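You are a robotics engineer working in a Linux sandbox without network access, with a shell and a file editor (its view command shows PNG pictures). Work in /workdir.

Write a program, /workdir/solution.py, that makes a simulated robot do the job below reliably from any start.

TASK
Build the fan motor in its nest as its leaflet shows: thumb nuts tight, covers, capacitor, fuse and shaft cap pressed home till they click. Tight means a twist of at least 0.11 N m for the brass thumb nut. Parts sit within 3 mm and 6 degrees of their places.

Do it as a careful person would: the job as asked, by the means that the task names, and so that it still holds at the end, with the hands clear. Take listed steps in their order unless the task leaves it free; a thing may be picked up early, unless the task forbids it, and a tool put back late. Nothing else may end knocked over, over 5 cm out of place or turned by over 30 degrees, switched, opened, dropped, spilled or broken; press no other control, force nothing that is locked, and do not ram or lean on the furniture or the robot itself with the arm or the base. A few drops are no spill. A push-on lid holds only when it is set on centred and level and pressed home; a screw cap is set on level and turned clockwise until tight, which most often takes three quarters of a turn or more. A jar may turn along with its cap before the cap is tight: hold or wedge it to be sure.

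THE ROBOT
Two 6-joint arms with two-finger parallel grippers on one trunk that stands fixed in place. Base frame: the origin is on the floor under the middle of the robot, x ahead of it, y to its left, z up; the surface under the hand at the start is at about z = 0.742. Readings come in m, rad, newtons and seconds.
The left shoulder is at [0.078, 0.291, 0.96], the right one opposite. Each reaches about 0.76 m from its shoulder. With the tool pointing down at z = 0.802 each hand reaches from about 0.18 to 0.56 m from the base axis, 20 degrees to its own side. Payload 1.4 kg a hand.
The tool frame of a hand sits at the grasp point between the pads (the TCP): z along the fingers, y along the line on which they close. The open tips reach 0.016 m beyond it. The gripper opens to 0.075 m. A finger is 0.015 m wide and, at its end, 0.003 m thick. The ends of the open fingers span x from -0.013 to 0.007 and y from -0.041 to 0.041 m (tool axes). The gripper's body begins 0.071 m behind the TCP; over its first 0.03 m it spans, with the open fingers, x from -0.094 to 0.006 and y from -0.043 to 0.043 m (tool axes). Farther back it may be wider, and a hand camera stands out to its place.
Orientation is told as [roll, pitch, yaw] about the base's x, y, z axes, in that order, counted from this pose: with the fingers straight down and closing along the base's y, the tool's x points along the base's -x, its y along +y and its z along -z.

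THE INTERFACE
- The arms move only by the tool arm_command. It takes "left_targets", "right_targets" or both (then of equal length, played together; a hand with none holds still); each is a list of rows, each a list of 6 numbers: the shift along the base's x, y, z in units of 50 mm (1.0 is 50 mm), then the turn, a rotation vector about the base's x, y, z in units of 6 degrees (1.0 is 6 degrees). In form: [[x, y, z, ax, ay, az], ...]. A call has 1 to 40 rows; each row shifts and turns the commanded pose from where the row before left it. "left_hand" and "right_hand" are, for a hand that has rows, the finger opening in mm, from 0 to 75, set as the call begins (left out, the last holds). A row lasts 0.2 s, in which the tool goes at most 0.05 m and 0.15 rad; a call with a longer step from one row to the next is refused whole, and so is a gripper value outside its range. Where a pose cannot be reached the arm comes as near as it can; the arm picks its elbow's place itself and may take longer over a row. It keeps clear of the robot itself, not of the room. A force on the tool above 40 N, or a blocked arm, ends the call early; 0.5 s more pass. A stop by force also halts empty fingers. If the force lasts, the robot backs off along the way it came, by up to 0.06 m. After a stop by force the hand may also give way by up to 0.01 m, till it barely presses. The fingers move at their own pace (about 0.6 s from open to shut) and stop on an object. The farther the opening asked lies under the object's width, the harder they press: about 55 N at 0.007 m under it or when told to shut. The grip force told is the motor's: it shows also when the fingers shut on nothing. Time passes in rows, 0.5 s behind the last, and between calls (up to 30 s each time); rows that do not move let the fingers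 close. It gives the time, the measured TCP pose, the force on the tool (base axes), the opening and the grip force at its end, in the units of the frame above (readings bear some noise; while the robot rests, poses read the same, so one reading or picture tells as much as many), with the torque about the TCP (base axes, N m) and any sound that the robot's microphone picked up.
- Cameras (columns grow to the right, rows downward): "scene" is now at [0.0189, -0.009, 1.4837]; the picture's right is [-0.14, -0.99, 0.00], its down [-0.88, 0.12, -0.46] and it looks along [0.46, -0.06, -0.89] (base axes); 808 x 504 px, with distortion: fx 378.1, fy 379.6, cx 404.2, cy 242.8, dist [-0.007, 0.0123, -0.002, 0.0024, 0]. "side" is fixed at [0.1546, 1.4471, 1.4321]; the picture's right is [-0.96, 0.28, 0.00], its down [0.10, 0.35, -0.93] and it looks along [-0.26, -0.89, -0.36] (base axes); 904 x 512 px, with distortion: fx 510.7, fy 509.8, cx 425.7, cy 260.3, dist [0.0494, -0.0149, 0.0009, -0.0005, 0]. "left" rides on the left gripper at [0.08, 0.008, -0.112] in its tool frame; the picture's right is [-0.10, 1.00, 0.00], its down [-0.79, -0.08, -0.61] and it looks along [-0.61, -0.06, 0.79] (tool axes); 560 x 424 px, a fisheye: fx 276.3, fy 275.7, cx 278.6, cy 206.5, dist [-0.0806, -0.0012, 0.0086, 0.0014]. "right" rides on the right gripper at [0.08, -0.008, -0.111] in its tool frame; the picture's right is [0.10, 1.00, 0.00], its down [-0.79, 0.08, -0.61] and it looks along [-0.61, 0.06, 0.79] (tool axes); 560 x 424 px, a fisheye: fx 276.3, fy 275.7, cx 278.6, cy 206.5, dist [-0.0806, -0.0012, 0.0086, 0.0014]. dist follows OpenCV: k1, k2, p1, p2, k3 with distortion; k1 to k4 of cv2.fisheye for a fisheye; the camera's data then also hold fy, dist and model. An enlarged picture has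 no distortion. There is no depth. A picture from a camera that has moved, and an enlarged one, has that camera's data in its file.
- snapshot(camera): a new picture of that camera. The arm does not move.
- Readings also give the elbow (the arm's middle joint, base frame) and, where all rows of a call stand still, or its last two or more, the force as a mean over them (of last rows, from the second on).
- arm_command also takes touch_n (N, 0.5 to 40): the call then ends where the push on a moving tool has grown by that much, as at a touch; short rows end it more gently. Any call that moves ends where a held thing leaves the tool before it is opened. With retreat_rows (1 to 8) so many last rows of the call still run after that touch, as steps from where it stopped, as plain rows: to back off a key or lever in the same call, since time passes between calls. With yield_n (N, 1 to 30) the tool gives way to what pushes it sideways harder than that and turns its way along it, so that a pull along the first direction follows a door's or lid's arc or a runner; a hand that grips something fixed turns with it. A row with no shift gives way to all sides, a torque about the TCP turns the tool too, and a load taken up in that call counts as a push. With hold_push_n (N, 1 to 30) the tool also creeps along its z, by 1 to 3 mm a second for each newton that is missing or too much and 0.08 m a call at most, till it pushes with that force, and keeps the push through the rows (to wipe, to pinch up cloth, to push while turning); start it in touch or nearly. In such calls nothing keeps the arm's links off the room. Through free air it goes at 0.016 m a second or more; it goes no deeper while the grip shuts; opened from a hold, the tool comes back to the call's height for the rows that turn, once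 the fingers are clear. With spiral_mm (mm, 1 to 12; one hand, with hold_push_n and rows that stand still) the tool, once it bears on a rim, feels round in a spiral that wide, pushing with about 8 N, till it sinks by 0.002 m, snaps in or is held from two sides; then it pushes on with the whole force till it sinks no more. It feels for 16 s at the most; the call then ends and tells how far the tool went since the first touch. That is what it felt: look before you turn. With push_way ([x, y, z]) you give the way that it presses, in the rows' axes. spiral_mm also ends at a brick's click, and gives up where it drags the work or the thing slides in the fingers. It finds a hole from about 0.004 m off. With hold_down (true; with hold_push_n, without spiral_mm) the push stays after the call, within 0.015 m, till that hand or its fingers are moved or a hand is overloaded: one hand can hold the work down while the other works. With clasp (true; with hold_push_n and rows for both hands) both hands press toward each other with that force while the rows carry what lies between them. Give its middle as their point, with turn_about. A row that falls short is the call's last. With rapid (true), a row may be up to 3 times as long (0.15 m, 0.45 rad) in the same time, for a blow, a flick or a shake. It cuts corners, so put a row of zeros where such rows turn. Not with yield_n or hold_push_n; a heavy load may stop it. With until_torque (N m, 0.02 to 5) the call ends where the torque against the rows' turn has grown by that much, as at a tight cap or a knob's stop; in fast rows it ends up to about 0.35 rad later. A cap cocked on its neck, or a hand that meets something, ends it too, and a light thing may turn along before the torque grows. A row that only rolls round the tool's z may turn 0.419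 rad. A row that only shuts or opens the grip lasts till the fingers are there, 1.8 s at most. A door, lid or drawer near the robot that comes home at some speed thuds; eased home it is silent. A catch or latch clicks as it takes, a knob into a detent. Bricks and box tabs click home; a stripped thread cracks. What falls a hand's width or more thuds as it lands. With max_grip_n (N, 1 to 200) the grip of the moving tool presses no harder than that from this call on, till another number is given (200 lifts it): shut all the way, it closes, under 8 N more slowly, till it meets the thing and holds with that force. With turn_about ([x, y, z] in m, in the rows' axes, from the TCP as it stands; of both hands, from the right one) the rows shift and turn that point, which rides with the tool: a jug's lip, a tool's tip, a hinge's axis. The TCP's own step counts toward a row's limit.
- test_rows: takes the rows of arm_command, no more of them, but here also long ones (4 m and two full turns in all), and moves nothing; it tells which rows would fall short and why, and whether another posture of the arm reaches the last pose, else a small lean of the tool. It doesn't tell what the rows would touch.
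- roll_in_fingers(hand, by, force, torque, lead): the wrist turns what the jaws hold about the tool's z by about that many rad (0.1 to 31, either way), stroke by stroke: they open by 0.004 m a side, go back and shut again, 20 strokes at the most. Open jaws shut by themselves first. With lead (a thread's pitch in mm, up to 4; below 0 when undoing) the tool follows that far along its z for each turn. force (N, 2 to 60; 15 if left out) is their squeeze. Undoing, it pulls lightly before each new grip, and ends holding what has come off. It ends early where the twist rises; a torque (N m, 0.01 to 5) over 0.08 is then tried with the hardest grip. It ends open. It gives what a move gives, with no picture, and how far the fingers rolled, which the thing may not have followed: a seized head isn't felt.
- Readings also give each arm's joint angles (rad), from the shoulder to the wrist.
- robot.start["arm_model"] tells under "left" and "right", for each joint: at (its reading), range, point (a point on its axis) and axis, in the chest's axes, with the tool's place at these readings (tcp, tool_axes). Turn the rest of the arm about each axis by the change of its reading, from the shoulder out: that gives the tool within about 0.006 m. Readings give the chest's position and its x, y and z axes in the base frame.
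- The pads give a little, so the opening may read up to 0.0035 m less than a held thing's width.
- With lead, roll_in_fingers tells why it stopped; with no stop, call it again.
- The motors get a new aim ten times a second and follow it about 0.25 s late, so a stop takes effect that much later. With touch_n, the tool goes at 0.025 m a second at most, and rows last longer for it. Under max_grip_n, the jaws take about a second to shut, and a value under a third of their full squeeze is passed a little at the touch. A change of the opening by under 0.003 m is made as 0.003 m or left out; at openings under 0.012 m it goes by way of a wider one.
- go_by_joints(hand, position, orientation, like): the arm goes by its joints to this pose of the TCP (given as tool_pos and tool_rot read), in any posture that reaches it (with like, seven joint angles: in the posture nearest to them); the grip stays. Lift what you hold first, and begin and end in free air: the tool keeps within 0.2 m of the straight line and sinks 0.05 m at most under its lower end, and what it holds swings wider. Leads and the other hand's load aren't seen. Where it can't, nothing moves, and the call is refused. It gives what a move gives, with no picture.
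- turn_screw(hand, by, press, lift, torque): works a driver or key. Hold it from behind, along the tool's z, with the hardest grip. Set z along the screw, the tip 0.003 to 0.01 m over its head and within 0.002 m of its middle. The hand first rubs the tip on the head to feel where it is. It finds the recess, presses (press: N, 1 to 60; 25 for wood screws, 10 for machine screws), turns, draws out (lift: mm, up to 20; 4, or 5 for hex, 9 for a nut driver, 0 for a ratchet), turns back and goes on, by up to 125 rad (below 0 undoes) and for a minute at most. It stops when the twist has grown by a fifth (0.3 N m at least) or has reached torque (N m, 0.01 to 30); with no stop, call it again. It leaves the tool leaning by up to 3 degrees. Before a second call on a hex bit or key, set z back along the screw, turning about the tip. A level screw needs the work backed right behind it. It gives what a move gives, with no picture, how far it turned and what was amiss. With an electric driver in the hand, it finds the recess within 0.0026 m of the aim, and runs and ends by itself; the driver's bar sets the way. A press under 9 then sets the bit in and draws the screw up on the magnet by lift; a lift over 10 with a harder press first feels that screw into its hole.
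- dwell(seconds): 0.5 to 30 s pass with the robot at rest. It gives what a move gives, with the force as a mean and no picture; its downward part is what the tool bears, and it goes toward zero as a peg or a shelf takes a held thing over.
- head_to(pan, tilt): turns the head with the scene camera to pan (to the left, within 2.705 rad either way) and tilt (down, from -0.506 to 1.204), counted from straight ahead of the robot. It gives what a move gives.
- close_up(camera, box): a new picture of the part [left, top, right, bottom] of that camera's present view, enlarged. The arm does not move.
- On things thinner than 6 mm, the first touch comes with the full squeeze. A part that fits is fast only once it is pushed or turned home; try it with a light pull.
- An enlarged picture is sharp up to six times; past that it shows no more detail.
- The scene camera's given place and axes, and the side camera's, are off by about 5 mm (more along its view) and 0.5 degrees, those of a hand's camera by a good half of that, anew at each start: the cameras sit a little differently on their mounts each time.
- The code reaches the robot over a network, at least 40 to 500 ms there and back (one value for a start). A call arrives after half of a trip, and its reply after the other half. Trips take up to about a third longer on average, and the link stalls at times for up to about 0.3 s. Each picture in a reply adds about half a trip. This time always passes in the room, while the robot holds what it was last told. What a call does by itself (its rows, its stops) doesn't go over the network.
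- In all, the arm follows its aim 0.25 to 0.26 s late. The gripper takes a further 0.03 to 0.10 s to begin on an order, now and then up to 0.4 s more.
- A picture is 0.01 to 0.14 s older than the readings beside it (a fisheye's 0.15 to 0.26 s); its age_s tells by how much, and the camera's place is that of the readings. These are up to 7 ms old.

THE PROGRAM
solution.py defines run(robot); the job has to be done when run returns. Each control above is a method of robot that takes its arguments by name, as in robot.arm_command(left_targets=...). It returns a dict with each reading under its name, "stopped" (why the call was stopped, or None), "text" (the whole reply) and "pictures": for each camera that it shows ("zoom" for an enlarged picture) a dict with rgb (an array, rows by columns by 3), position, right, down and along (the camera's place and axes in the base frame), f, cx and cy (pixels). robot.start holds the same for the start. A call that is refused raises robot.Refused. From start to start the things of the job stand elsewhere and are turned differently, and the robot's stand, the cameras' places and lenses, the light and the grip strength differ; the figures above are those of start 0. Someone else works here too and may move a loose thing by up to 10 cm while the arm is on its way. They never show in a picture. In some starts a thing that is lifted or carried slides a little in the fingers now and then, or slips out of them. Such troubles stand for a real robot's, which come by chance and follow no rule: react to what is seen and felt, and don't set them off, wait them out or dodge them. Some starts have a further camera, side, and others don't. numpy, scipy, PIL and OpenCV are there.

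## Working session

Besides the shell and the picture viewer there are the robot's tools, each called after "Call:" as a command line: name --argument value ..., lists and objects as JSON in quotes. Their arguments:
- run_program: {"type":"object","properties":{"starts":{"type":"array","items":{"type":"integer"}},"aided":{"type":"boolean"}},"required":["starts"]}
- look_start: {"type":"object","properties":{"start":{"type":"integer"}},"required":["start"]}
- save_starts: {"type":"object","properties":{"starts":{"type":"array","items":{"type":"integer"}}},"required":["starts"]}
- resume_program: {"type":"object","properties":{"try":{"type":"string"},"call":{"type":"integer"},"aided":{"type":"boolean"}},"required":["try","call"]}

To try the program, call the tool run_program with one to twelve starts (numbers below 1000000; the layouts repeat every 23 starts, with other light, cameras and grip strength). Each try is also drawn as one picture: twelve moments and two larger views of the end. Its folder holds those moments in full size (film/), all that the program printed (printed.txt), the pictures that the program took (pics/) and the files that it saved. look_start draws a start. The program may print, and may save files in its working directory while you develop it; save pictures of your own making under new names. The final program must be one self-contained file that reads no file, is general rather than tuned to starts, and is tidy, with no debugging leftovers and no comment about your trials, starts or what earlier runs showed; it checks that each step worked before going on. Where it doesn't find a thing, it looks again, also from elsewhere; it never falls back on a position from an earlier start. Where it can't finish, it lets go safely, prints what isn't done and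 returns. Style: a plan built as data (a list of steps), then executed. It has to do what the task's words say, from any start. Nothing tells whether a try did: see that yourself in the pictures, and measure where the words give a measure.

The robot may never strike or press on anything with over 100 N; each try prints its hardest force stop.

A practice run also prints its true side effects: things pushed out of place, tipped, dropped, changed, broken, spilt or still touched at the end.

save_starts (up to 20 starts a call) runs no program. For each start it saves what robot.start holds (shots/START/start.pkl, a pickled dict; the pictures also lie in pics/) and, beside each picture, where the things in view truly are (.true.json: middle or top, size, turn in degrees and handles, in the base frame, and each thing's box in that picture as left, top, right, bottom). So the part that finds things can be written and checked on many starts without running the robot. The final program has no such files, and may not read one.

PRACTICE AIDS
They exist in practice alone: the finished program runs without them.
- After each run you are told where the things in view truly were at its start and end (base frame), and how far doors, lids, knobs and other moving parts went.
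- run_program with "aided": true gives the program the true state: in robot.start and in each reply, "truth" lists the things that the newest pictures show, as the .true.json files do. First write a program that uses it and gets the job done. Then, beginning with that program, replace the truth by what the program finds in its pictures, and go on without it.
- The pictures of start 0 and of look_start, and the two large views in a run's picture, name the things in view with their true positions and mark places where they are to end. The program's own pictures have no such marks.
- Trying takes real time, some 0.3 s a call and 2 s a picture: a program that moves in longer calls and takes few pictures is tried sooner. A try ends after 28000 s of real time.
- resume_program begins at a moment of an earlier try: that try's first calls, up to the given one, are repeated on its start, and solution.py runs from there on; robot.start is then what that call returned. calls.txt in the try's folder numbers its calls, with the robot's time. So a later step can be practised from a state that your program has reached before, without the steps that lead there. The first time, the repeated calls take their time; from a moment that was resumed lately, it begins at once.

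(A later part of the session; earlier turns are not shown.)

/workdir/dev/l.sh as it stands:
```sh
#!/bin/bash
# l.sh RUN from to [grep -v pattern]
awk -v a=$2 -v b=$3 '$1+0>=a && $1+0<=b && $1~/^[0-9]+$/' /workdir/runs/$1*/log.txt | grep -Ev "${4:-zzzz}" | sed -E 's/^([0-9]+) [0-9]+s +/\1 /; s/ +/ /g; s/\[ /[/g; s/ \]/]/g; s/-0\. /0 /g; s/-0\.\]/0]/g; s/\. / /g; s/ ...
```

Call:
run_program --starts '[207,209,210,212,214,217,219,220,221,224,227,229]'

```text
start 207: the program ran to its end; ended at 3545 s after 1219 calls; force stops 1, the hardest at 46 N; side effects: sf rear was pushed out of place; picture: runs/061_start207/film.png
truly, at the start (base frame, m): stator middle [0.415, 0.197, 0.763], turned 93.0 degrees; rotor middle [0.228, -0.089, 0.809], turned 179.0 degrees; front motor shield middle [0.378, -0.149, 0.756], turned -91.0 degrees; bronze bush middle [0.33, 0.227, 0.752], turned -24.0 degrees; felt ring middle [0.327, 0.165, 0.75], turned 34.0 degrees; red spacer middle [0.456, -0.113, 0.748], turned -16.0 degrees; bronze bush middle [0.535, 0.214, 0.752], turned -158.0 degrees; felt ring middle [0.258, 0.174, 0.75], turned -10.0 degrees; red spacer middle [0.49, 0.253, 0.748], turned -175.0 degrees; brass thumb nut middle [0.524, 0.01, 0.749], turned 156.0 degrees; brass thumb nut middle [0.532, -0.271, 0.749], turned -44.0 degrees; brass thumb nut middle [0.5, -0.114, 0.749], turned 82.0 degrees; brass thumb nut middle [0.311, -0.07, 0.749], turned 128.0 degrees; black bearing cover middle [0.31, 0.086, 0.754], turned -167.0 degrees; blue bearing cover middle [0.259, -0.18, 0.754], turned 12.0 degrees; black capacitor middle [0.289, 0.002, 0.751], turned 65.0 degrees
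truly, at the end (base frame, m): stator middle [0.439, 0.016, 0.801], turned 90.0 degrees; rotor middle [0.44, 0.016, 0.824], turned -122.0 degrees; front motor shield middle [0.44, 0.017, 0.824], turned -90.0 degrees; bronze bush middle [0.44, 0.016, 0.839], turned -69.0 degrees; felt ring middle [0.44, 0.016, 0.763], turned -8.0 degrees; red spacer middle [0.44, 0.016, 0.784], turned -2.0 degrees; bronze bush middle [0.44, 0.016, 0.765], turned 171.0 degrees; felt ring middle [0.44, 0.016, 0.837], turned -39.0 degrees; red spacer middle [0.44, 0.016, 0.817], turned 169.0 degrees; brass thumb nut middle [0.471, -0.016, 0.836], turned 49.0 degrees; brass thumb nut middle [0.408, -0.015, 0.836], turned -97.0 degrees; brass thumb nut middle [0.472, 0.047, 0.836], turned 70.0 degrees; brass thumb nut middle [0.409, 0.048, 0.836], turned 94.0 degrees; black bearing cover middle [0.44, 0.016, 0.768], turned 147.0 degrees; blue bearing cover middle [0.44, 0.017, 0.841], turned 57.0 degrees; black capacitor middle [0.44, -0.05, 0.77], turned -90.0 degrees
done 1219 calls

start 209: the program ran to its end; ended at 4470 s after 1870 calls; force stops 0; side effects: none; picture: runs/061_start209/film.png
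truly, at the start (base frame, m): stator middle [0.425, 0.133, 0.763], turned -100.0 degrees; rotor middle [0.674, -0.06, 0.809], turned -100.0 degrees; front motor shield middle [0.643, -0.232, 0.756], turned 15.0 degrees; bronze bush middle [0.278, -0.043, 0.752], turned -5.0 degrees; felt ring middle [0.549, 0.079, 0.75], turned 139.0 degrees; red spacer middle [0.296, 0.035, 0.748], turned 85.0 degrees; bronze bush middle [0.456, -0.079, 0.752], turned 23.0 degrees; felt ring middle [0.372, 0.018, 0.75], turned 121.0 degrees; red spacer middle [0.416, -0.061, 0.748], turned -86.0 degrees; brass thumb nut middle [0.587, -0.134, 0.749], turned 159.0 degrees; brass thumb nut middle [0.533, -0.161, 0.749], turned 165.0 degrees; brass thumb nut middle [0.621, 0.012, 0.749], turned -139.0 degrees; brass thumb nut middle [0.559, -0.197, 0.749], turned 137.0 degrees; black bearing cover middle [0.359, -0.077, 0.754], turned -48.0 degrees; blue bearing cover middle [0.464, -0.137, 0.754], turned 134.0 degrees; black capacitor middle [0.504, -0.244, 0.751], turned 13.0 degrees
truly, at the end (base frame, m): stator middle [0.513, -0.032, 0.801], turned -136.0 degrees; rotor middle [0.512, -0.032, 0.824], turned -102.0 degrees; front motor shield middle [0.512, -0.032, 0.824], turned 45.0 degrees; bronze bush middle [0.512, -0.032, 0.839], turned -81.0 degrees; felt ring middle [0.512, -0.032, 0.763], turned -162.0 degrees; red spacer middle [0.512, -0.032, 0.817], turned 23.0 degrees; bronze bush middle [0.512, -0.032, 0.765], turned -53.0 degrees; felt ring middle [0.512, -0.032, 0.837], turned 110.0 degrees; brass thumb nut middle [0.513, 0.013, 0.836], turned 121.0 degrees; brass thumb nut middle [0.468, -0.031, 0.836], turned 115.0 degrees; brass thumb nut middle [0.557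, -0.032, 0.836], turned -127.0 degrees; brass thumb nut middle [0.512, -0.076, 0.836], turned 100.0 degrees; black bearing cover middle [0.512, -0.031, 0.768], turned -124.0 degrees; blue bearing cover middle [0.512, -0.032, 0.841], turned 148.0 degrees; black capacitor middle [0.556, -0.076, 0.767], turned -45.0 degrees; white thermal fuse middle [0.466, 0.016, 0.767], turned -46.0 degrees
GAVE UP at 6 press the capacitor home call 617
done 1870 calls

start 210: the program ran to its end; ended at 2712 s after 1138 calls; force stops 0; side effects: none; picture: runs/061_start210/film.png
truly, at the start (base frame, m): stator middle [0.432, 0.137, 0.763], turned -84.0 degrees; rotor middle [0.608, -0.015, 0.809], turned -176.0 degrees; front motor shield middle [0.414, -0.22, 0.756], turned -89.0 degrees; bronze bush middle [0.462, -0.15, 0.752], turned -112.0 degrees; felt ring middle [0.524, 0.123, 0.75], turned 88.0 degrees; red spacer middle [0.287, -0.162, 0.748], turned -127.0 degrees; bronze bush middle [0.617, 0.148, 0.752], turned -107.0 degrees; felt ring middle [0.316, 0.068, 0.75], turned 142.0 degrees; red spacer middle [0.62, 0.1, 0.748], turned 92.0 degrees; brass thumb nut middle [0.484, -0.286, 0.749], turned -50.0 degrees; brass thumb nut middle [0.571, -0.147, 0.749], turned 25.0 degrees; brass thumb nut middle [0.63, -0.151, 0.749], turned -51.0 degrees; brass thumb nut middle [0.398, -0.029, 0.749], turned 22.0 degrees; black bearing cover middle [0.333, -0.005, 0.754], turned -45.0 degrees; blue bearing cover middle [0.281, -0.3, 0.754], turned 118.0 degrees; black capacitor middle [0.295, -0.224, 0.751], turned 93.0 degrees
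truly, at the end (base frame, m): stator middle [0.489, -0.033, 0.801], turned -90.0 degrees; rotor middle [0.489, -0.033, 0.824], turned 169.0 degrees; front motor shield middle [0.49, -0.033, 0.824], turned -90.0 degrees; bronze bush middle [0.489, -0.034, 0.765], turned -79.0 degrees; felt ring middle [0.49, -0.033, 0.763], turned 141.0 degrees; red spacer middle [0.49, -0.033, 0.817], turned -156.0 degrees; bronze bush middle [0.489, -0.033, 0.839], turned -137.0 degrees; felt ring middle [0.489, -0.033, 0.837], turned 116.0 degrees; red spacer middle [0.489, -0.034, 0.784], turned 56.0 degrees; brass thumb nut middle [0.458, -0.065, 0.836], turned -34.0 degrees; brass thumb nut middle [0.521, -0.002, 0.836], turned -7.0 degrees; brass thumb nut middle [0.458, -0.002, 0.836], turned -62.0 degrees; brass thumb nut middle [0.521, -0.065, 0.836], turned 16.0 degrees; black bearing cover middle [0.49, -0.034, 0.768], turned -34.0 degrees; blue bearing cover middle [0.49, -0.033, 0.841], turned 72.0 degrees; black capacitor middle [0.489, -0.1, 0.77], turned 91.0 degrees
done 1138 calls

start 212: the program ran to its end; ended at 1548 s after 590 calls; force stops 0; side effects: none; picture: runs/061_start212/film.png
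truly, at the start (base frame, m): stator middle [0.464, -0.129, 0.763], turned 150.0 degrees; rotor middle [0.473, -0.407, 0.809], turned -87.0 degrees; front motor shield middle [0.371, -0.5, 0.756], turned 88.0 degrees; bronze bush middle [0.244, -0.21, 0.752], turned 135.0 degrees; felt ring middle [0.215, -0.105, 0.75], turned -11.0 degrees; red spacer middle [0.472, -0.291, 0.748], turned -45.0 degrees; bronze bush middle [0.185, -0.378, 0.752], turned 108.0 degrees; felt ring middle [0.344, -0.082, 0.75], turned 122.0 degrees; red spacer middle [0.188, -0.228, 0.748], turned -141.0 degrees; brass thumb nut middle [0.265, -0.44, 0.749], turned 103.0 degrees; brass thumb nut middle [0.219, -0.157, 0.749], turned -162.0 degrees; brass thumb nut middle [0.33, -0.431, 0.749], turned 33.0 degrees; brass thumb nut middle [0.22, -0.421, 0.749], turned -81.0 degrees; black bearing cover middle [0.294, -0.199, 0.754], turned -83.0 degrees; blue bearing cover middle [0.242, -0.306, 0.754], turned 90.0 degrees; black capacitor middle [0.294, -0.379, 0.751], turned -66.0 degrees
truly, at the end (base frame, m): stator middle [0.389, -0.285, 0.801], turned -180.0 degrees; rotor middle [0.39, -0.285, 0.824], turned -73.0 degrees; front motor shield middle [0.371, -0.5, 0.756], turned 88.0 degrees; bronze bush middle [0.39, -0.284, 0.765], turned 90.0 degrees; felt ring middle [0.215, -0.105, 0.75], turned -11.0 degrees; red spacer middle [0.39, -0.284, 0.784], turned 14.0 degrees; bronze bush middle [0.185, -0.378, 0.752], turned 108.0 degrees; felt ring middle [0.39, -0.284, 0.763], turned 91.0 degrees; red spacer middle [0.174, -0.221, 0.748], turned -166.0 degrees; brass thumb nut middle [0.265, -0.44, 0.749], turned 103.0 degrees; brass thumb nut middle [0.219, -0.157, 0.749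], turned -162.0 degrees; brass thumb nut middle [0.33, -0.431, 0.749], turned 33.0 degrees; brass thumb nut middle [0.22, -0.421, 0.749], turned -81.0 degrees; black bearing cover middle [0.39, -0.284, 0.768], turned -69.0 degrees; blue bearing cover middle [0.242, -0.306, 0.754], turned 90.0 degrees; black capacitor middle [0.39, -0.35, 0.77], turned 91.0 degrees
GAVE UP at 18 set the spacer in call 590
done 590 calls

start 214: the program ran to its end; ended at 3819 s after 1517 calls; force stops 0; side effects: none; picture: runs/061_start214/film.png
truly, at the start (base frame, m): stator middle [0.343, 0.156, 0.763], turned 149.0 degrees; rotor middle [0.674, 0.143, 0.764], turned 30.0 degrees; front motor shield middle [0.649, -0.065, 0.756], turned -77.0 degrees; bronze bush middle [0.537, 0.288, 0.752], turned -88.0 degrees; felt ring middle [0.275, 0.101, 0.75], turned -54.0 degrees; red spacer middle [0.443, 0.004, 0.748], turned -47.0 degrees; bronze bush middle [0.528, 0.208, 0.752], turned -28.0 degrees; felt ring middle [0.449, 0.18, 0.75], turned -55.0 degrees; red spacer middle [0.688, 0.079, 0.748], turned -126.0 degrees; brass thumb nut middle [0.638, 0.115, 0.749], turned 13.0 degrees; brass thumb nut middle [0.405, -0.061, 0.749], turned 16.0 degrees; brass thumb nut middle [0.445, -0.093, 0.749], turned -52.0 degrees; brass thumb nut middle [0.548, -0.149, 0.749], turned -31.0 degrees; black bearing cover middle [0.375, 0.017, 0.754], turned 105.0 degrees; blue bearing cover middle [0.501, -0.041, 0.754], turned -30.0 degrees; black capacitor middle [0.622, -0.169, 0.751], turned -122.0 degrees
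truly, at the end (base frame, m): stator middle [0.547, 0.075, 0.801], turned 134.0 degrees; rotor middle [0.546, 0.075, 0.824], turned 5.0 degrees; front motor shield middle [0.546, 0.075, 0.824], turned -45.0 degrees; bronze bush middle [0.546, 0.075, 0.839], turned -88.0 degrees; felt ring middle [0.546, 0.075, 0.837], turned -7.0 degrees; bronze bush middle [0.547, 0.075, 0.765], turned -13.0 degrees; felt ring middle [0.547, 0.075, 0.763], turned -8.0 degrees; red spacer middle [0.546, 0.075, 0.817], turned -95.0 degrees; brass thumb nut middle [0.503, 0.075, 0.836], turned -84.0 degrees; brass thumb nut middle [0.547, 0.12, 0.836], turned 14.0 degrees; brass thumb nut middle [0.592, 0.075, 0.836], turned -40.0 degrees; brass thumb nut middle [0.547, 0.031, 0.836], turned -50.0 degrees; black bearing cover middle [0.547, 0.075, 0.768], turned -46.0 degrees; blue bearing cover middle [0.546, 0.075, 0.841], turned -15.0 degrees; black capacitor middle [0.593, 0.028, 0.77], turned -45.0 degrees; white thermal fuse middle [0.501, 0.122, 0.767], turned 134.0 degrees
done 1517 calls

start 217: the program ran to its end; ended at 4598 s after 1930 calls; force stops 0; side effects: none; picture: runs/061_start217/film.png
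truly, at the start (base frame, m): stator middle [0.358, 0.04, 0.763], turned -136.0 degrees; rotor middle [0.636, -0.033, 0.809], turned -45.0 degrees; front motor shield middle [0.592, -0.238, 0.756], turned 131.0 degrees; bronze bush middle [0.258, 0.015, 0.752], turned -34.0 degrees; felt ring middle [0.419, -0.169, 0.75], turned 172.0 degrees; red spacer middle [0.529, 0.084, 0.748], turned 102.0 degrees; bronze bush middle [0.443, 0.229, 0.752], turned 42.0 degrees; felt ring middle [0.308, -0.049, 0.75], turned 89.0 degrees; red spacer middle [0.436, -0.072, 0.748], turned -130.0 degrees; brass thumb nut middle [0.496, -0.29, 0.749], turned 75.0 degrees; brass thumb nut middle [0.519, -0.181, 0.749], turned -43.0 degrees; brass thumb nut middle [0.643, -0.158, 0.749], turned -153.0 degrees; brass thumb nut middle [0.609, 0.057, 0.749], turned -102.0 degrees; black bearing cover middle [0.476, -0.224, 0.754], turned 47.0 degrees; blue bearing cover middle [0.478, 0.122, 0.754], turned 143.0 degrees; black capacitor middle [0.367, -0.112, 0.751], turned -135.0 degrees
truly, at the end (base frame, m): stator middle [0.512, -0.032, 0.801], turned -135.0 degrees; rotor middle [0.512, -0.032, 0.824], turned -60.0 degrees; front motor shield middle [0.513, -0.032, 0.824], turned 135.0 degrees; bronze bush middle [0.512, -0.032, 0.765], turned -109.0 degrees; felt ring middle [0.513, -0.032, 0.763], turned 144.0 degrees; red spacer middle [0.512, -0.031, 0.817], turned 87.0 degrees; bronze bush middle [0.512, -0.032, 0.839], turned 27.0 degrees; felt ring middle [0.513, -0.032, 0.837], turned 60.0 degrees; red spacer middle [0.512, -0.032, 0.784], turned 170.0 degrees; brass thumb nut middle [0.468, -0.031, 0.836], turned 4.0 degrees; brass thumb nut middle [0.512, 0.013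, 0.836], turned -26.0 degrees; brass thumb nut middle [0.512, -0.076, 0.836], turned 179.0 degrees; brass thumb nut middle [0.557, -0.032, 0.836], turned -96.0 degrees; black bearing cover middle [0.512, -0.031, 0.768], turned 52.0 degrees; blue bearing cover middle [0.513, -0.032, 0.841], turned 128.0 degrees; black capacitor middle [0.559, -0.078, 0.77], turned -45.0 degrees
done 1930 calls

start 219: the program ran to its end; ended at 4347 s after 1606 calls; force stops 0; side effects: none; picture: runs/061_start219/film.png
truly, at the start (base frame, m): stator middle [0.446, 0.083, 0.763], turned 127.0 degrees; rotor middle [0.76, -0.158, 0.809], turned 172.0 degrees; front motor shield middle [0.636, -0.243, 0.756], turned -61.0 degrees; bronze bush middle [0.259, -0.015, 0.752], turned 141.0 degrees; felt ring middle [0.411, -0.194, 0.75], turned 9.0 degrees; red spacer middle [0.52, -0.308, 0.748], turned 19.0 degrees; bronze bush middle [0.59, 0.044, 0.752], turned -90.0 degrees; felt ring middle [0.38, 0.02, 0.75], turned 107.0 degrees; red spacer middle [0.48, -0.229, 0.748], turned -151.0 degrees; brass thumb nut middle [0.551, 0.076, 0.749], turned 86.0 degrees; brass thumb nut middle [0.787, -0.155, 0.749], turned -166.0 degrees; brass thumb nut middle [0.632, -0.007, 0.749], turned -35.0 degrees; brass thumb nut middle [0.528, -0.186, 0.749], turned -69.0 degrees; black bearing cover middle [0.473, -0.144, 0.754], turned -1.0 degrees; blue bearing cover middle [0.614, -0.357, 0.754], turned 28.0 degrees; black capacitor middle [0.383, -0.122, 0.751], turned 19.0 degrees
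truly, at the end (base frame, m): stator middle [0.547, -0.067, 0.801], turned 134.0 degrees; rotor middle [0.548, -0.067, 0.824], turned -156.0 degrees; front motor shield middle [0.548, -0.068, 0.824], turned -45.0 degrees; bronze bush middle [0.548, -0.067, 0.839], turned 51.0 degrees; felt ring middle [0.547, -0.067, 0.763], turned -54.0 degrees; red spacer middle [0.547, -0.067, 0.817], turned 50.0 degrees; bronze bush middle [0.547, -0.067, 0.765], turned -132.0 degrees; felt ring middle [0.548, -0.067, 0.837], turned 95.0 degrees; red spacer middle [0.547, -0.068, 0.784], turned -147.0 degrees; brass thumb nut middle [0.503, -0.067, 0.836], turned 47.0 degrees; brass thumb nut middle [0.547, -0.112, 0.836], turned 168.0 degrees; brass thumb nut middle [0.592, -0.067, 0.836], turned -10.0 degrees; brass thumb nut middle [0.548, -0.022, 0.836], turned -105.0 degrees; black bearing cover middle [0.547, -0.067, 0.768], turned -11.0 degrees; blue bearing cover middle [0.548, -0.068, 0.841], turned 58.0 degrees; black capacitor middle [0.594, -0.114, 0.77], turned -45.0 degrees
done 1606 calls

start 220: the program ran to its end; ended at 3408 s after 1184 calls; force stops 0; side effects: none; picture: runs/061_start220/film.png
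truly, at the start (base frame, m): stator middle [0.359, 0.226, 0.763], turned -45.0 degrees; rotor middle [0.576, 0.197, 0.809], turned 113.0 degrees; front motor shield middle [0.599, -0.045, 0.756], turned -57.0 degrees; bronze bush middle [0.438, -0.053, 0.752], turned -101.0 degrees; felt ring middle [0.285, 0.112, 0.75], turned -122.0 degrees; red spacer middle [0.401, -0.093, 0.748], turned -78.0 degrees; bronze bush middle [0.224, 0.102, 0.752], turned 164.0 degrees; felt ring middle [0.445, 0.304, 0.75], turned 105.0 degrees; red spacer middle [0.34, 0.088, 0.748], turned 123.0 degrees; brass thumb nut middle [0.618, 0.134, 0.749], turned 15.0 degrees; brass thumb nut middle [0.719, -0.075, 0.749], turned -6.0 degrees; brass thumb nut middle [0.477, 0.258, 0.749], turned 24.0 degrees; brass thumb nut middle [0.554, -0.224, 0.749], turned -68.0 degrees; black bearing cover middle [0.593, -0.177, 0.754], turned 104.0 degrees; blue bearing cover middle [0.399, 0.058, 0.754], turned 74.0 degrees; black capacitor middle [0.514, -0.117, 0.751], turned -130.0 degrees
truly, at the end (base frame, m): stator middle [0.513, 0.11, 0.801], turned -45.0 degrees; rotor middle [0.512, 0.11, 0.824], turned 113.0 degrees; front motor shield middle [0.512, 0.111, 0.824], turned -45.0 degrees; bronze bush middle [0.512, 0.11, 0.765], turned -56.0 degrees; felt ring middle [0.512, 0.11, 0.837], turned -90.0 degrees; red spacer middle [0.512, 0.11, 0.817], turned -34.0 degrees; bronze bush middle [0.511, 0.11, 0.839], turned -105.0 degrees; felt ring middle [0.513, 0.11, 0.763], turned 111.0 degrees; red spacer middle [0.512, 0.11, 0.784], turned 151.0 degrees; brass thumb nut middle [0.557, 0.11, 0.836], turned -30.0 degrees; brass thumb nut middle [0.468, 0.11, 0.836], turned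 -5.0 degrees; brass thumb nut middle [0.512, 0.155, 0.836], turned -26.0 degrees; brass thumb nut middle [0.512, 0.066, 0.836], turned -74.0 degrees; black bearing cover middle [0.512, 0.11, 0.768], turned 86.0 degrees; blue bearing cover middle [0.512, 0.111, 0.841], turned 75.0 degrees; black capacitor middle [0.559, 0.063, 0.77], turned -45.0 degrees
done 1184 calls

start 221: the program ran to its end; ended at 3472 s after 1431 calls; force stops 0; side effects: none; picture: runs/061_start221/film.png
truly, at the start (base frame, m): stator middle [0.506, 0.231, 0.763], turned 48.0 degrees; rotor middle [0.749, -0.013, 0.764], turned 177.0 degrees; front motor shield middle [0.527, -0.118, 0.756], turned 47.0 degrees; bronze bush middle [0.415, 0.152, 0.752], turned 128.0 degrees; felt ring middle [0.419, 0.014, 0.75], turned 15.0 degrees; red spacer middle [0.402, 0.283, 0.748], turned 71.0 degrees; bronze bush middle [0.499, 0.072, 0.752], turned 90.0 degrees; felt ring middle [0.476, -0.004, 0.75], turned -175.0 degrees; red spacer middle [0.424, -0.187, 0.748], turned 65.0 degrees; brass thumb nut middle [0.615, -0.208, 0.749], turned 35.0 degrees; brass thumb nut middle [0.628, 0.187, 0.749], turned -111.0 degrees; brass thumb nut middle [0.37, 0.101, 0.749], turned 92.0 degrees; brass thumb nut middle [0.525, -0.009, 0.749], turned -96.0 degrees; black bearing cover middle [0.477, 0.124, 0.754], turned 0.0 degrees; blue bearing cover middle [0.69, 0.14, 0.754], turned 4.0 degrees; black capacitor middle [0.397, -0.11, 0.751], turned 105.0 degrees
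truly, at the end (base frame, m): stator middle [0.589, 0.066, 0.801], turned 90.0 degrees; rotor middle [0.589, 0.066, 0.824], turned 178.0 degrees; front motor shield middle [0.589, 0.066, 0.824], turned 90.0 degrees; bronze bush middle [0.588, 0.066, 0.839], turned 113.0 degrees; felt ring middle [0.588, 0.066, 0.837], turned 29.0 degrees; red spacer middle [0.589, 0.067, 0.784], turned 26.0 degrees; bronze bush middle [0.589, 0.066, 0.765], turned 75.0 degrees; felt ring middle [0.59, 0.066, 0.763], turned -158.0 degrees; red spacer middle [0.589, 0.066, 0.817], turned 95.0 degrees; brass thumb nut middle [0.558, 0.034, 0.836], turned 31.0 degrees; brass thumb nut middle [0.621, 0.097, 0.836], turned -154.0 degrees; brass thumb nut middle [0.558, 0.097, 0.836], turned 57.0 degrees; brass thumb nut middle [0.621, 0.034, 0.836], turned 179.0 degrees; black bearing cover middle [0.589, 0.066, 0.768], turned 12.0 degrees; blue bearing cover middle [0.589, 0.066, 0.841], turned 3.0 degrees; black capacitor middle [0.589, 0.0, 0.77], turned -89.0 degrees
done 1431 calls

start 224: the program ran to its end; ended at 3461 s after 1466 calls; force stops 0; side effects: none; picture: runs/061_start224/film.png
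truly, at the start (base frame, m): stator middle [0.357, 0.084, 0.763], turned 136.0 degrees; rotor middle [0.518, -0.318, 0.809], turned -140.0 degrees; front motor shield middle [0.607, -0.152, 0.756], turned 47.0 degrees; bronze bush middle [0.39, 0.146, 0.752], turned 161.0 degrees; felt ring middle [0.529, 0.076, 0.75], turned -108.0 degrees; red spacer middle [0.655, -0.259, 0.748], turned 176.0 degrees; bronze bush middle [0.299, -0.077, 0.752], turned 132.0 degrees; felt ring middle [0.258, -0.025, 0.75], turned -36.0 degrees; red spacer middle [0.51, -0.252, 0.748], turned -141.0 degrees; brass thumb nut middle [0.471, -0.217, 0.749], turned 54.0 degrees; brass thumb nut middle [0.601, -0.327, 0.749], turned 82.0 degrees; brass thumb nut middle [0.565, -0.212, 0.749], turned 105.0 degrees; brass thumb nut middle [0.753, -0.153, 0.749], turned 66.0 degrees; black bearing cover middle [0.435, -0.166, 0.754], turned 169.0 degrees; blue bearing cover middle [0.342, -0.037, 0.754], turned -132.0 degrees; black capacitor middle [0.401, -0.085, 0.751], turned -148.0 degrees
truly, at the end (base frame, m): stator middle [0.512, -0.032, 0.801], turned 135.0 degrees; rotor middle [0.512, -0.032, 0.824], turned -109.0 degrees; front motor shield middle [0.512, -0.032, 0.824], turned 135.0 degrees; bronze bush middle [0.512, -0.032, 0.766], turned 116.0 degrees; felt ring middle [0.512, -0.032, 0.763], turned -163.0 degrees; bronze bush middle [0.511, -0.032, 0.839], turned 117.0 degrees; felt ring middle [0.512, -0.032, 0.837], turned -83.0 degrees; red spacer middle [0.512, -0.032, 0.784], turned -65.0 degrees; brass thumb nut middle [0.468, -0.031, 0.836], turned 104.0 degrees; brass thumb nut middle [0.512, -0.076, 0.836], turned 62.0 degrees; brass thumb nut middle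 [0.512, 0.013, 0.836], turned 62.0 degrees; black bearing cover middle [0.512, -0.032, 0.768], turned 120.0 degrees; blue bearing cover middle [0.512, -0.032, 0.841], turned -148.0 degrees; black capacitor middle [0.559, -0.078, 0.77], turned 134.0 degrees; white thermal fuse middle [0.466, 0.015, 0.767], turned -45.0 degrees; yellow shaft cap middle [0.512, -0.032, 0.883], turned 107.0 degrees
done 1466 calls

start 227: the program ran to its end; ended at 3309 s after 1265 calls; force stops 0; side effects: none; picture: runs/061_start227/film.png
truly, at the start (base frame, m): stator middle [0.457, 0.224, 0.763], turned -142.0 degrees; rotor middle [0.645, -0.313, 0.765], turned 21.0 degrees; front motor shield middle [0.591, -0.106, 0.756], turned 49.0 degrees; bronze bush middle [0.392, 0.105, 0.752], turned -128.0 degrees; felt ring middle [0.295, 0.098, 0.75], turned -113.0 degrees; red spacer middle [0.323, -0.089, 0.748], turned 53.0 degrees; bronze bush middle [0.381, 0.052, 0.752], turned -171.0 degrees; felt ring middle [0.486, -0.081, 0.75], turned -83.0 degrees; red spacer middle [0.585, 0.092, 0.748], turned -88.0 degrees; brass thumb nut middle [0.622, 0.147, 0.749], turned -25.0 degrees; brass thumb nut middle [0.624, -0.18, 0.749], turned 4.0 degrees; brass thumb nut middle [0.735, -0.114, 0.749], turned 17.0 degrees; brass thumb nut middle [0.56, -0.178, 0.749], turned -35.0 degrees; black bearing cover middle [0.554, 0.18, 0.754], turned -39.0 degrees; blue bearing cover middle [0.349, -0.017, 0.754], turned -143.0 degrees; black capacitor middle [0.353, 0.171, 0.751], turned 140.0 degrees
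truly, at the end (base frame, m): stator middle [0.512, 0.039, 0.801], turned -135.0 degrees; rotor middle [0.512, 0.039, 0.824], turned -10.0 degrees; front motor shield middle [0.511, 0.039, 0.824], turned 45.0 degrees; bronze bush middle [0.511, 0.039, 0.839], turned -113.0 degrees; felt ring middle [0.511, 0.039, 0.837], turned -86.0 degrees; red spacer middle [0.511, 0.039, 0.817], turned 142.0 degrees; bronze bush middle [0.512, 0.039, 0.765], turned -141.0 degrees; felt ring middle [0.513, 0.039, 0.763], turned -112.0 degrees; red spacer middle [0.512, 0.039, 0.784], turned -68.0 degrees; brass thumb nut middle [0.557, 0.039, 0.836], turned -75.0 degrees; brass thumb nut middle [0.468, 0.039, 0.836], turned -18.0 degrees; brass thumb nut middle [0.512, -0.005, 0.836], turned 52.0 degrees; brass thumb nut middle [0.512, 0.084, 0.836], turned -69.0 degrees; black bearing cover middle [0.512, 0.039, 0.768], turned 22.0 degrees; blue bearing cover middle [0.511, 0.039, 0.841], turned -127.0 degrees; black capacitor middle [0.559, -0.008, 0.77], turned -45.0 degrees
done 1265 calls

start 229: the program ran to its end; ended at 3290 s after 1391 calls; force stops 0; side effects: none; picture: runs/061_start229/film.png
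truly, at the start (base frame, m): stator middle [0.412, 0.029, 0.763], turned 142.0 degrees; rotor middle [0.759, -0.195, 0.809], turned 0.0 degrees; front motor shield middle [0.639, -0.312, 0.756], turned 142.0 degrees; bronze bush middle [0.327, 0.05, 0.752], turned 2.0 degrees; felt ring middle [0.519, -0.256, 0.75], turned -129.0 degrees; red spacer middle [0.461, -0.251, 0.748], turned 41.0 degrees; bronze bush middle [0.298, 0.007, 0.752], turned -90.0 degrees; felt ring middle [0.592, 0.082, 0.75], turned -26.0 degrees; red spacer middle [0.378, -0.144, 0.748], turned -175.0 degrees; brass thumb nut middle [0.466, -0.157, 0.749], turned 176.0 degrees; brass thumb nut middle [0.422, -0.171, 0.749], turned -133.0 degrees; brass thumb nut middle [0.306, -0.048, 0.749], turned 136.0 degrees; brass thumb nut middle [0.768, -0.234, 0.749], turned 94.0 degrees; black bearing cover middle [0.61, -0.198, 0.754], turned 149.0 degrees; blue bearing cover middle [0.688, -0.051, 0.754], turned 132.0 degrees; black capacitor middle [0.417, -0.104, 0.751], turned -173.0 degrees
truly, at the end (base frame, m): stator middle [0.547, -0.067, 0.801], turned 134.0 degrees; rotor middle [0.547, -0.067, 0.824], turned 14.0 degrees; front motor shield middle [0.547, -0.067, 0.824], turned -134.0 degrees; bronze bush middle [0.547, -0.067, 0.765], turned -58.0 degrees; felt ring middle [0.547, -0.067, 0.837], turned -110.0 degrees; red spacer middle [0.548, -0.066, 0.817], turned 57.0 degrees; bronze bush middle [0.547, -0.067, 0.839], turned -105.0 degrees; felt ring middle [0.547, -0.067, 0.763], turned 4.0 degrees; red spacer middle [0.547, -0.067, 0.784], turned 172.0 degrees; brass thumb nut middle [0.592, -0.067, 0.836], turned 145.0 degrees; brass thumb nut middle [0.547, -0.022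, 0.836], turned -164.0 degrees; brass thumb nut middle [0.503, -0.067, 0.836], turned 43.0 degrees; brass thumb nut middle [0.547, -0.111, 0.836], turned 79.0 degrees; black bearing cover middle [0.547, -0.067, 0.768], turned 96.0 degrees; blue bearing cover middle [0.547, -0.067, 0.841], turned 127.0 degrees; black capacitor middle [0.594, -0.114, 0.77], turned 134.0 degrees
done 1391 calls
```

```bash
cd /workdir; for r in runs/061_*; do echo $r snaps $(grep -c "heard: .*snap" $r/log.txt) thud $(grep -c thud $r/log.txt) $(grep -o "tight at [0-9.]*" $r/log.txt | cut -c10- | tr '\n' ' ') end $(stat -c %y $r/log.txt | cut -c12-19) start $(stat -c %y $r/state_s00* | cut -c12-19); grep "PRINT Trouble\|no click" $r/log.txt | cut -c1-120; done
```

```text
runs/061_start207 snaps 5 thud 0 0.16 0.24 0.20 0.24 end 12:20:34 start 10:50:21
41 162s PRINT Trouble: stopped in row 20 (right hand): the held thing left the tool; the commanded pose is now the measu
50 210s PRINT Trouble: the fuse is not where it was
181 631s PRINT Trouble: the fingers do not get down to the capacitor
194 661s PRINT Trouble: stopped in row 5 (right hand): the force on the tool passed its limit at 46 N (the readings are 
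runs/061_start209 snaps 4 thud 0 0.18 0.22 0.21 0.24 end 12:57:37 start 10:50:23
283 614s PRINT Trouble: the capacitor does not go home
467 982s PRINT Trouble: the capacitor does not go home
476 1012s PRINT Trouble: the capacitor is not where it was
508 1121s PRINT Trouble: the capacitor is not where it was
544 1243s PRINT Trouble: the capacitor is not where it was
578 1349s PRINT Trouble: the capacitor is not where it was
612 1455s PRINT Trouble: the capacitor is not where it was
runs/061_start210 snaps 5 thud 1 0.18 0.18 0.23 0.18 end 12:03:07 start 10:50:04
134 314s PRINT Trouble: stopped in row 7 (left hand): the held thing left the tool; the commanded pose is now the measur
runs/061_start212 snaps 3 thud 0 end 11:25:18 start 10:50:05
113 291s PRINT Trouble: the capacitor is not where it was
454 1071s PRINT Trouble: the fingers did not close on the spacer
478 1156s PRINT Trouble: the fingers did not close on the spacer
500 1231s PRINT Trouble: the fingers did not close on the spacer
522 1311s PRINT Trouble: the fingers did not close on the spacer
543 1385s PRINT Trouble: the fingers did not close on the spacer
567 1466s PRINT Trouble: the fingers did not close on the spacer
585 1538s PRINT Trouble: the fingers did not close on the spacer
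runs/061_start214 snaps 5 thud 0 0.15 0.26 0.22 0.16 end 12:39:17 start 10:49:47
runs/061_start217 snaps 5 thud 1 0.22 0.18 0.23 0.18 end 12:47:54 start 10:50:23
126 290s PRINT Trouble: the fuse does not sit right
145 336s PRINT Trouble: stopped in row 5 (left hand): the held thing left the tool; the commanded pose is now the measur
148 344s PRINT Trouble: the fuse is not in the fingers
151 351s PRINT Trouble: the fuse is not in the fingers
166 392s PRINT Trouble: the fuse is not where it was
196 472s PRINT Trouble: the fingers did not close on the fuse
218 524s PRINT Trouble: the fingers did not close on the fuse
482 1070s PRINT Trouble: stopped in row 6 (left hand): the held thing left the tool; the commanded pose is now the measu
600 1436s PRINT Trouble: no black cover is in sight
718 1804s PRINT Trouble: no black cover is in sight
981 2421s PRINT Trouble: the shield is not where it was
runs/061_start219 snaps 5 thud 0 0.13 0.30 0.17 0.23 end 13:07:54 start 10:49:47
runs/061_start220 snaps 5 thud 0 0.25 0.29 0.21 0.16 end 12:17:25 start 10:50:06
runs/061_start221 snaps 5 thud 0 0.24 0.18 0.26 0.13 end 12:29:45 start 10:49:47
runs/061_start224 snaps 5 thud 0 0.16 0.16 0.17 0.15 end 12:23:01 start 10:50:23
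347 760s PRINT Trouble: the shield is not where it was
runs/061_start227 snaps 5 thud 0 0.27 0.17 0.18 0.21 end 12:27:32 start 10:49:46
995 2602s PRINT Trouble: the nut does not go in
runs/061_start229 snaps 5 thud 0 0.29 0.15 0.25 0.16 end 12:23:45 start 10:50:06
285 654s PRINT Trouble: stopped in row 5 (right hand): the held thing left the tool; the commanded pose is now the measu
```

```bash
cd /workdir; n=$(grep "STEP 18" runs/061_start212/log.txt | cut -d' ' -f1); bash dev/l.sh 061_start212 $n 590 'zzz' | cut -c1-150 | head -70
```

```text
418 see rotor ok sup 0.81 n199 d [-1.4 -0.4 2] [0.1 -0.2 0] at [0.3 -0.8 15.9] tilt [0.1 -0.2] yaw 105.0
418 ==== STEP 18 set the spacer in
420 r travel.settle 31 tcp [547.6 -411.2 818.2] F [1.9 -0.8 0.6] w22.4 g0 
423 r travel.settle 24 tcp [557.5 -243.3 821] F [1.7 -0.5 -0.9] w22.4 g0 
426 r travel.settle 31 tcp [300.8 -303.2 886.6] F [1.3 -0.2 -0.2] w22.4 g0 
429 r travel.settle 25 tcp [350.5 -451.7 866.9] F [2.1 -1 -0.3] w22.4 g0 
432 r travel.settle 25 tcp [168.5 -354.2 935.1] F [0.5 -0.4 0] w22.4 g0 
435 r travel.settle 30 tcp [379.1 -145 869.5] F [-0.7 0.6 0] w22.4 g0 
438 r travel.settle 24 tcp [220.5 -177.6 908.6] F [0 -0.1 -0.1] w22.4 g0 
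439 PLAN spacer None
439 PLAN spacer None
439 PLAN spacer None
439 PLAN spacer None
439 PLAN spacer left pitch 39>39 final True cost 14.4 open 28 goal at [-145.5 -98.7 -0.5] tilt [-0.5 0.2] yaw 129.9
440 r travel.park 23 tcp [95 -510.2 996.4] F [0.7 -1.1 0.2] w22.4 g0 
443 l travel.settle 49 tcp [214.7 -194.7 828] F [0.8 -0.8 -0.5] w28.2 g0 
444 see spacer ok sup 0.85 n163 d [4.6 -1.3 2.9] [-0.8 -0.6 0.2] at [-54.8 -205.6 -0.5] tilt [-0.3 0.4] yaw 90.1
445 l approach.settle 16 tcp [217.1 -193.7 827.1] F [-1.2 0.8 0.4] w28.2 g0 
446 see spacer ok sup 0.85 n163 d [1.7 0.5 0.2] [-0.1 -0.1 0.1] at [-55.1 -205.3 -0.5] tilt [-0.3 0.4] yaw 90.1
447 l descend.glide 15 tcp [211.8 -214.1 782.1] F [1.5 -1.5 -0.7] w28.2 g0 
448 see spacer ok sup 0.90 n221 d [-0.4 -1.1 1] [0 0 0] at [-54.7 -205.3 -0.5] tilt [-0.3 0.4] yaw 90.1
449 l descend.glide 4 tcp [205.5 -214.7 777.6] F [2.3 -2.7 0.2] w28.2 g0 
450 l descend.glide 5 tcp [193.3 -214.1 765.9] F [1.9 -1 0.2] w28.2 g0 
451 l take.grip 7 tcp [193.2 -213.3 766.2] F [-0.3 -0.7 -1] w0.0 g32 
452 l take.let_go 2 tcp [193.6 -213.2 765.8] F [-0.3 -0.4 -0.2] w0.0 g32 
453 l let_go.grip 2 tcp [193.8 -213.2 767.1] F [-0.7 2.4 0.6] w8.0 g0 
454 l withdraw.glide 10 tcp [220.4 -216.7 795.3] F [-2.3 2.3 0.8] w8.0 g0 
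454 PRINT Trouble: the fingers did not close on the spacer
455 l clear_hands.park 34 tcp [96.2 507.6 996.2] F [-0.9 -2 -0.9] w8.0 g0 
459 SURVEY lost ['bush']
459 PLAN spacer None
459 PLAN spacer None
459 PLAN spacer None
459 PLAN spacer None
459 PLAN spacer right pitch 32>32 final True cost 13.7 open 28 goal at [-195.4 81.3 -0.5] tilt [0.5 0.2] yaw -19.9
461 TEXT the right forearm leant on something, up to 13 N
462 TEXT the right forearm leant on something, up to 10 N
462 r travel.settle 46 tcp [238 -240.1 816.5] F [1.1 -0.1 1.2] w28.2 g0 
463 see spacer ok sup 0.83 n164 d [-1.9 1.2 3] [0.5 0.8 -0.7] at [-56.7 -205.4 -0.2] tilt [0.2 0.7] yaw 89.4
464 TEXT the right forearm leant on something, up to 14 N
464 r approach.settle 18 tcp [238.2 -237.4 815.5] F [-0.5 0.8 3.7] w28.2 g0 
465 see spacer ok sup 0.83 n171 d [-1.7 -1 1.3] [0.1 0.4 0] at [-56.3 -205.6 -0.1] tilt [0.2 0.8] yaw 89.5
466 TEXT the right forearm leant on something, up to 14 N
466 r approach.settle 18 tcp [237.9 -238.1 815.4] F [0.6 1 3.8] w28.2 g0 
467 see spacer ok sup 0.82 n171 d [-1.4 -1 0.5] [0 0.3 0] at [-56.1 -205.7 -0.1] tilt [0.2 0.9] yaw 89.5
468 TEXT the right forearm leant on something, up to 15 N
468 r approach.settle 18 tcp [238.3 -238 815.1] F [0.5 0.4 3] w28.2 g0 
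469 TEXT the right forearm leant on something, up to 15 N
469 r descend.glide 14 tcp [202.5 -221.7 784.4] F [0.4 1 1.2] w28.2 g0 
470 see spacer ok sup 0.89 n245 d [2.8 0.1 0.5] [0 -0.4 -0.4] at [-56.2 -204.8 0] tilt [0.3 0.8] yaw 89.0
471 TEXT the right forearm leant on something, up to 12 N
471 r descend.glide 5 tcp [202.2 -221.4 779.6] F [1.1 1.3 2.1] w28.2 g0 
472 TEXT the right forearm leant on something, up to 13 N
472 r home_in.nudge 2 tcp [203 -223.3 777.3] F [0.9 1.7 0] w28.2 g0 
473 TEXT the right forearm leant on something, up to 23 N
473 r descend.glide 5 tcp [204 -221.1 771.1] F [1.3 2.3 2.4] w28.2 g0 
474 TEXT the right forearm leant on something, up to 24 N
474 r home_in.nudge 2 tcp [202.9 -222.9 770.6] F [0.5 1.3 5] w28.2 g0 
475 TEXT the right forearm leant on something, up to 24 N
475 r take.grip 7 tcp [203 -223.7 770.6] F [0.3 1.1 3.6] w0.0 g42 
476 TEXT the right forearm leant on something, up to 23 N
476 r take.let_go 2 tcp [206.3 -222.7 770.6] F [1.6 0.7 0.3] w0.0 g42 
477 TEXT the right forearm leant on something, up to 17 N
477 r let_go.grip 2 tcp [206.4 -222.7 770.5] F [1.2 0.6 0.6] w8.0 g0 
478 TEXT the right forearm leant on something, up to 14 N
478 r withdraw.glide 10 tcp [219.5 -220.9 797.2] F [-0.4 0.2 -1.3] w8.0 g0 
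478 PRINT Trouble: the fingers did not close on the spacer
479 r clear_hands.park 31 tcp [96.4 -500.9 988.2] F [0.2 0.5 -0.6] w8.0 g0 
483 SURVEY lost ['bush']
483 PLAN spacer None
```

```bash
cd /workdir; ls -d runs/*_start{5,28,97,120,143,166,189} 2>/dev/null; n=$(grep "STEP 13" runs/047_start166/log.txt | cut -d' ' -f1); grep "STEP\|PLAN\|SURVEY" runs/047_start166/log.txt | cut -c1-140 | sed -n 1,45p | grep -A3 "STEP 0 \|STEP 13\|STEP 15\|STEP 18"; grep -A14 "STEP 18" runs/047_start166/log.txt | cut -c1-140;  echo; grep "STEP\|PLAN\|SURVEY" runs/061_start212/log.txt | grep -v None | cut -c1-140 | grep -A2 "STEP 0 \|STEP 13\|STEP 15\|STEP 18"
```

```text
runs/004_start5
runs/033_start28
runs/037_start97
runs/038_start120
runs/040_start143
runs/047_start166
0 0s ==== STEP 0 find the nest and the parts
6 7s SURVEY lost []
6 7s ==== STEP 1 find the left hand's true place
18 61s ==== STEP 2 find the right hand's true place
--
292 715s ==== STEP 13 set the spacer in
292 715s PLAN spacer right pitch 8>8 final True cost 3.6 open 30 goal at [ 0.   0.  35.5] tilt [-0. -0.] yaw 0.0
301 739s PLAN spacer right pitch 8>8 final True cost 0.4 open 21 goal at [ 0.   0.  35.5] tilt [ 0. -0.] yaw 120.0
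319 773s ==== STEP 14 press the spacer home
319 773s ==== STEP 15 gather the parts behind the nest
319 773s ==== STEP 16 set the stator in
319 773s PLAN stator right pitch 24>24 final True cost 3.3 open 75 goal at [ 0.  0. 38.] tilt [0. 0.] yaw 0.0
333 808s PLAN stator right pitch 24>25 final True cost 0.1 open 75 goal at [-0. -0. 38.] tilt [0. 0.] yaw -180.0
--
381 919s ==== STEP 18 set the spacer in
381 919s PLAN spacer right pitch -28>-28 final True cost 7.6 open 30 goal at [-0.  0. 74.] tilt [0. 0.] yaw 0.0
393 952s PLAN spacer right pitch -29>-29 final True cost 3.2 open 21 goal at [ 0.  0. 74.] tilt [0. 0.] yaw -0.0
406 986s ==== STEP 19 set the shield in
381 919s ==== STEP 18 set the spacer in
381 919s PLAN spacer right pitch -28>-28 final True cost 7.6 open 30 goal at [-0.  0. 74.] tilt [0. 0.] yaw 0.0
383 932s   r travel.settle 33 tcp [ 221.  -221.3  793.2] F [ 0.1 -0.2  0.7] w30.3 g0 
384 932s    see spacer ok sup 0.74 n222 d [-2.6  0.8  3.5] [ 0.3  0.7 -0.1] at [ -57.1 -202.7    0.1] tilt [0.3 0.3] yaw 89.7
385 937s   r approach.settle 16 tcp [ 219.7 -221.   793.1] F [-1.   0.3 -0.4] w30.3 g0 
386 937s    see spacer ok sup 0.62 n218 d [ 0.1 -0.6  2.8] [-0.   0.1 -0.1] at [ -56.9 -202.5    0.1] tilt [0.3 0.3] yaw 89.6
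387 940s   r descend.glide 10 tcp [ 200.8 -220.1  777.2] F [ 0.  -1.2  0.3] w30.3 g0 
388 942s   r home_in.nudge 2 tcp [ 202.  -220.8  776.7] F [-0.3  0.  -1.3] w30.3 g0 
389 944s   r descend.glide 5 tcp [ 205.8 -219.8  762.2] F [-1.3  0.7  0.2] w30.3 g0 
390 945s   r home_in.nudge 2 tcp [ 202.4 -221.7  762.9] F [-0.6  0.   0.5] w30.3 g0 
391 947s   r take.grip 2 tcp [ 202.9 -222.5  762.7] F [-0.3  0.5  0.7] w14.4 g55 
392 952s   r take.settle 20 at [ -54.9 -202.5   34.9] tilt [0.3 0.3] yaw 89.7 F [-0.2 -0.2 -0.2] w14.4 g55 
393 952s    see spacer ok sup 0.91 n256 d [-0.   0.   1.3] [ 0.1 -0.1 -0. ] at [ -55.  -202.4   35.6] tilt [0.4 0.2] yaw 89.7
393 952s PLAN spacer right pitch -29>-29 final True cost 3.2 open 21 goal at [ 0.  0. 74.] tilt [0. 0.] yaw -0.0
395 962s   r travel.settle 38 at [  1.1  -2.1 161.2] tilt [-0.1  0.2] yaw -0.0 F [ 1.3 -0.4 -0.2] w14.4 g55 

0 0s ==== STEP 0 find the nest and the parts
6 8s SURVEY lost ['spacer', 'bush']
6 8s ==== STEP 1 find the left hand's true place
--
330 758s ==== STEP 13 set the spacer in
330 758s PLAN spacer right pitch 8>8 final True cost 3.6 open 30 goal at [ 0.   0.  35.5] tilt [-0.  0.] yaw 0.0
344 789s PLAN spacer right pitch 8>8 final True cost 0.3 open 21 goal at [ 0.   0.  35.5] tilt [ 0. -0.] yaw 150.0
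--
363 822s ==== STEP 15 gather the parts behind the nest
363 822s ==== STEP 16 set the stator in
363 822s PLAN stator right pitch 24>24 final True cost 3.3 open 75 goal at [ 0. -0. 38.] tilt [-0.  0.] yaw -0.0
--
418 945s ==== STEP 18 set the spacer in
439 1000s PLAN spacer left pitch 39>39 final True cost 14.4 open 28 goal at [-145.5  -98.7   -0.5] tilt [-0.5  0.2] yaw 129.9
459 1078s SURVEY lost ['bush']
```

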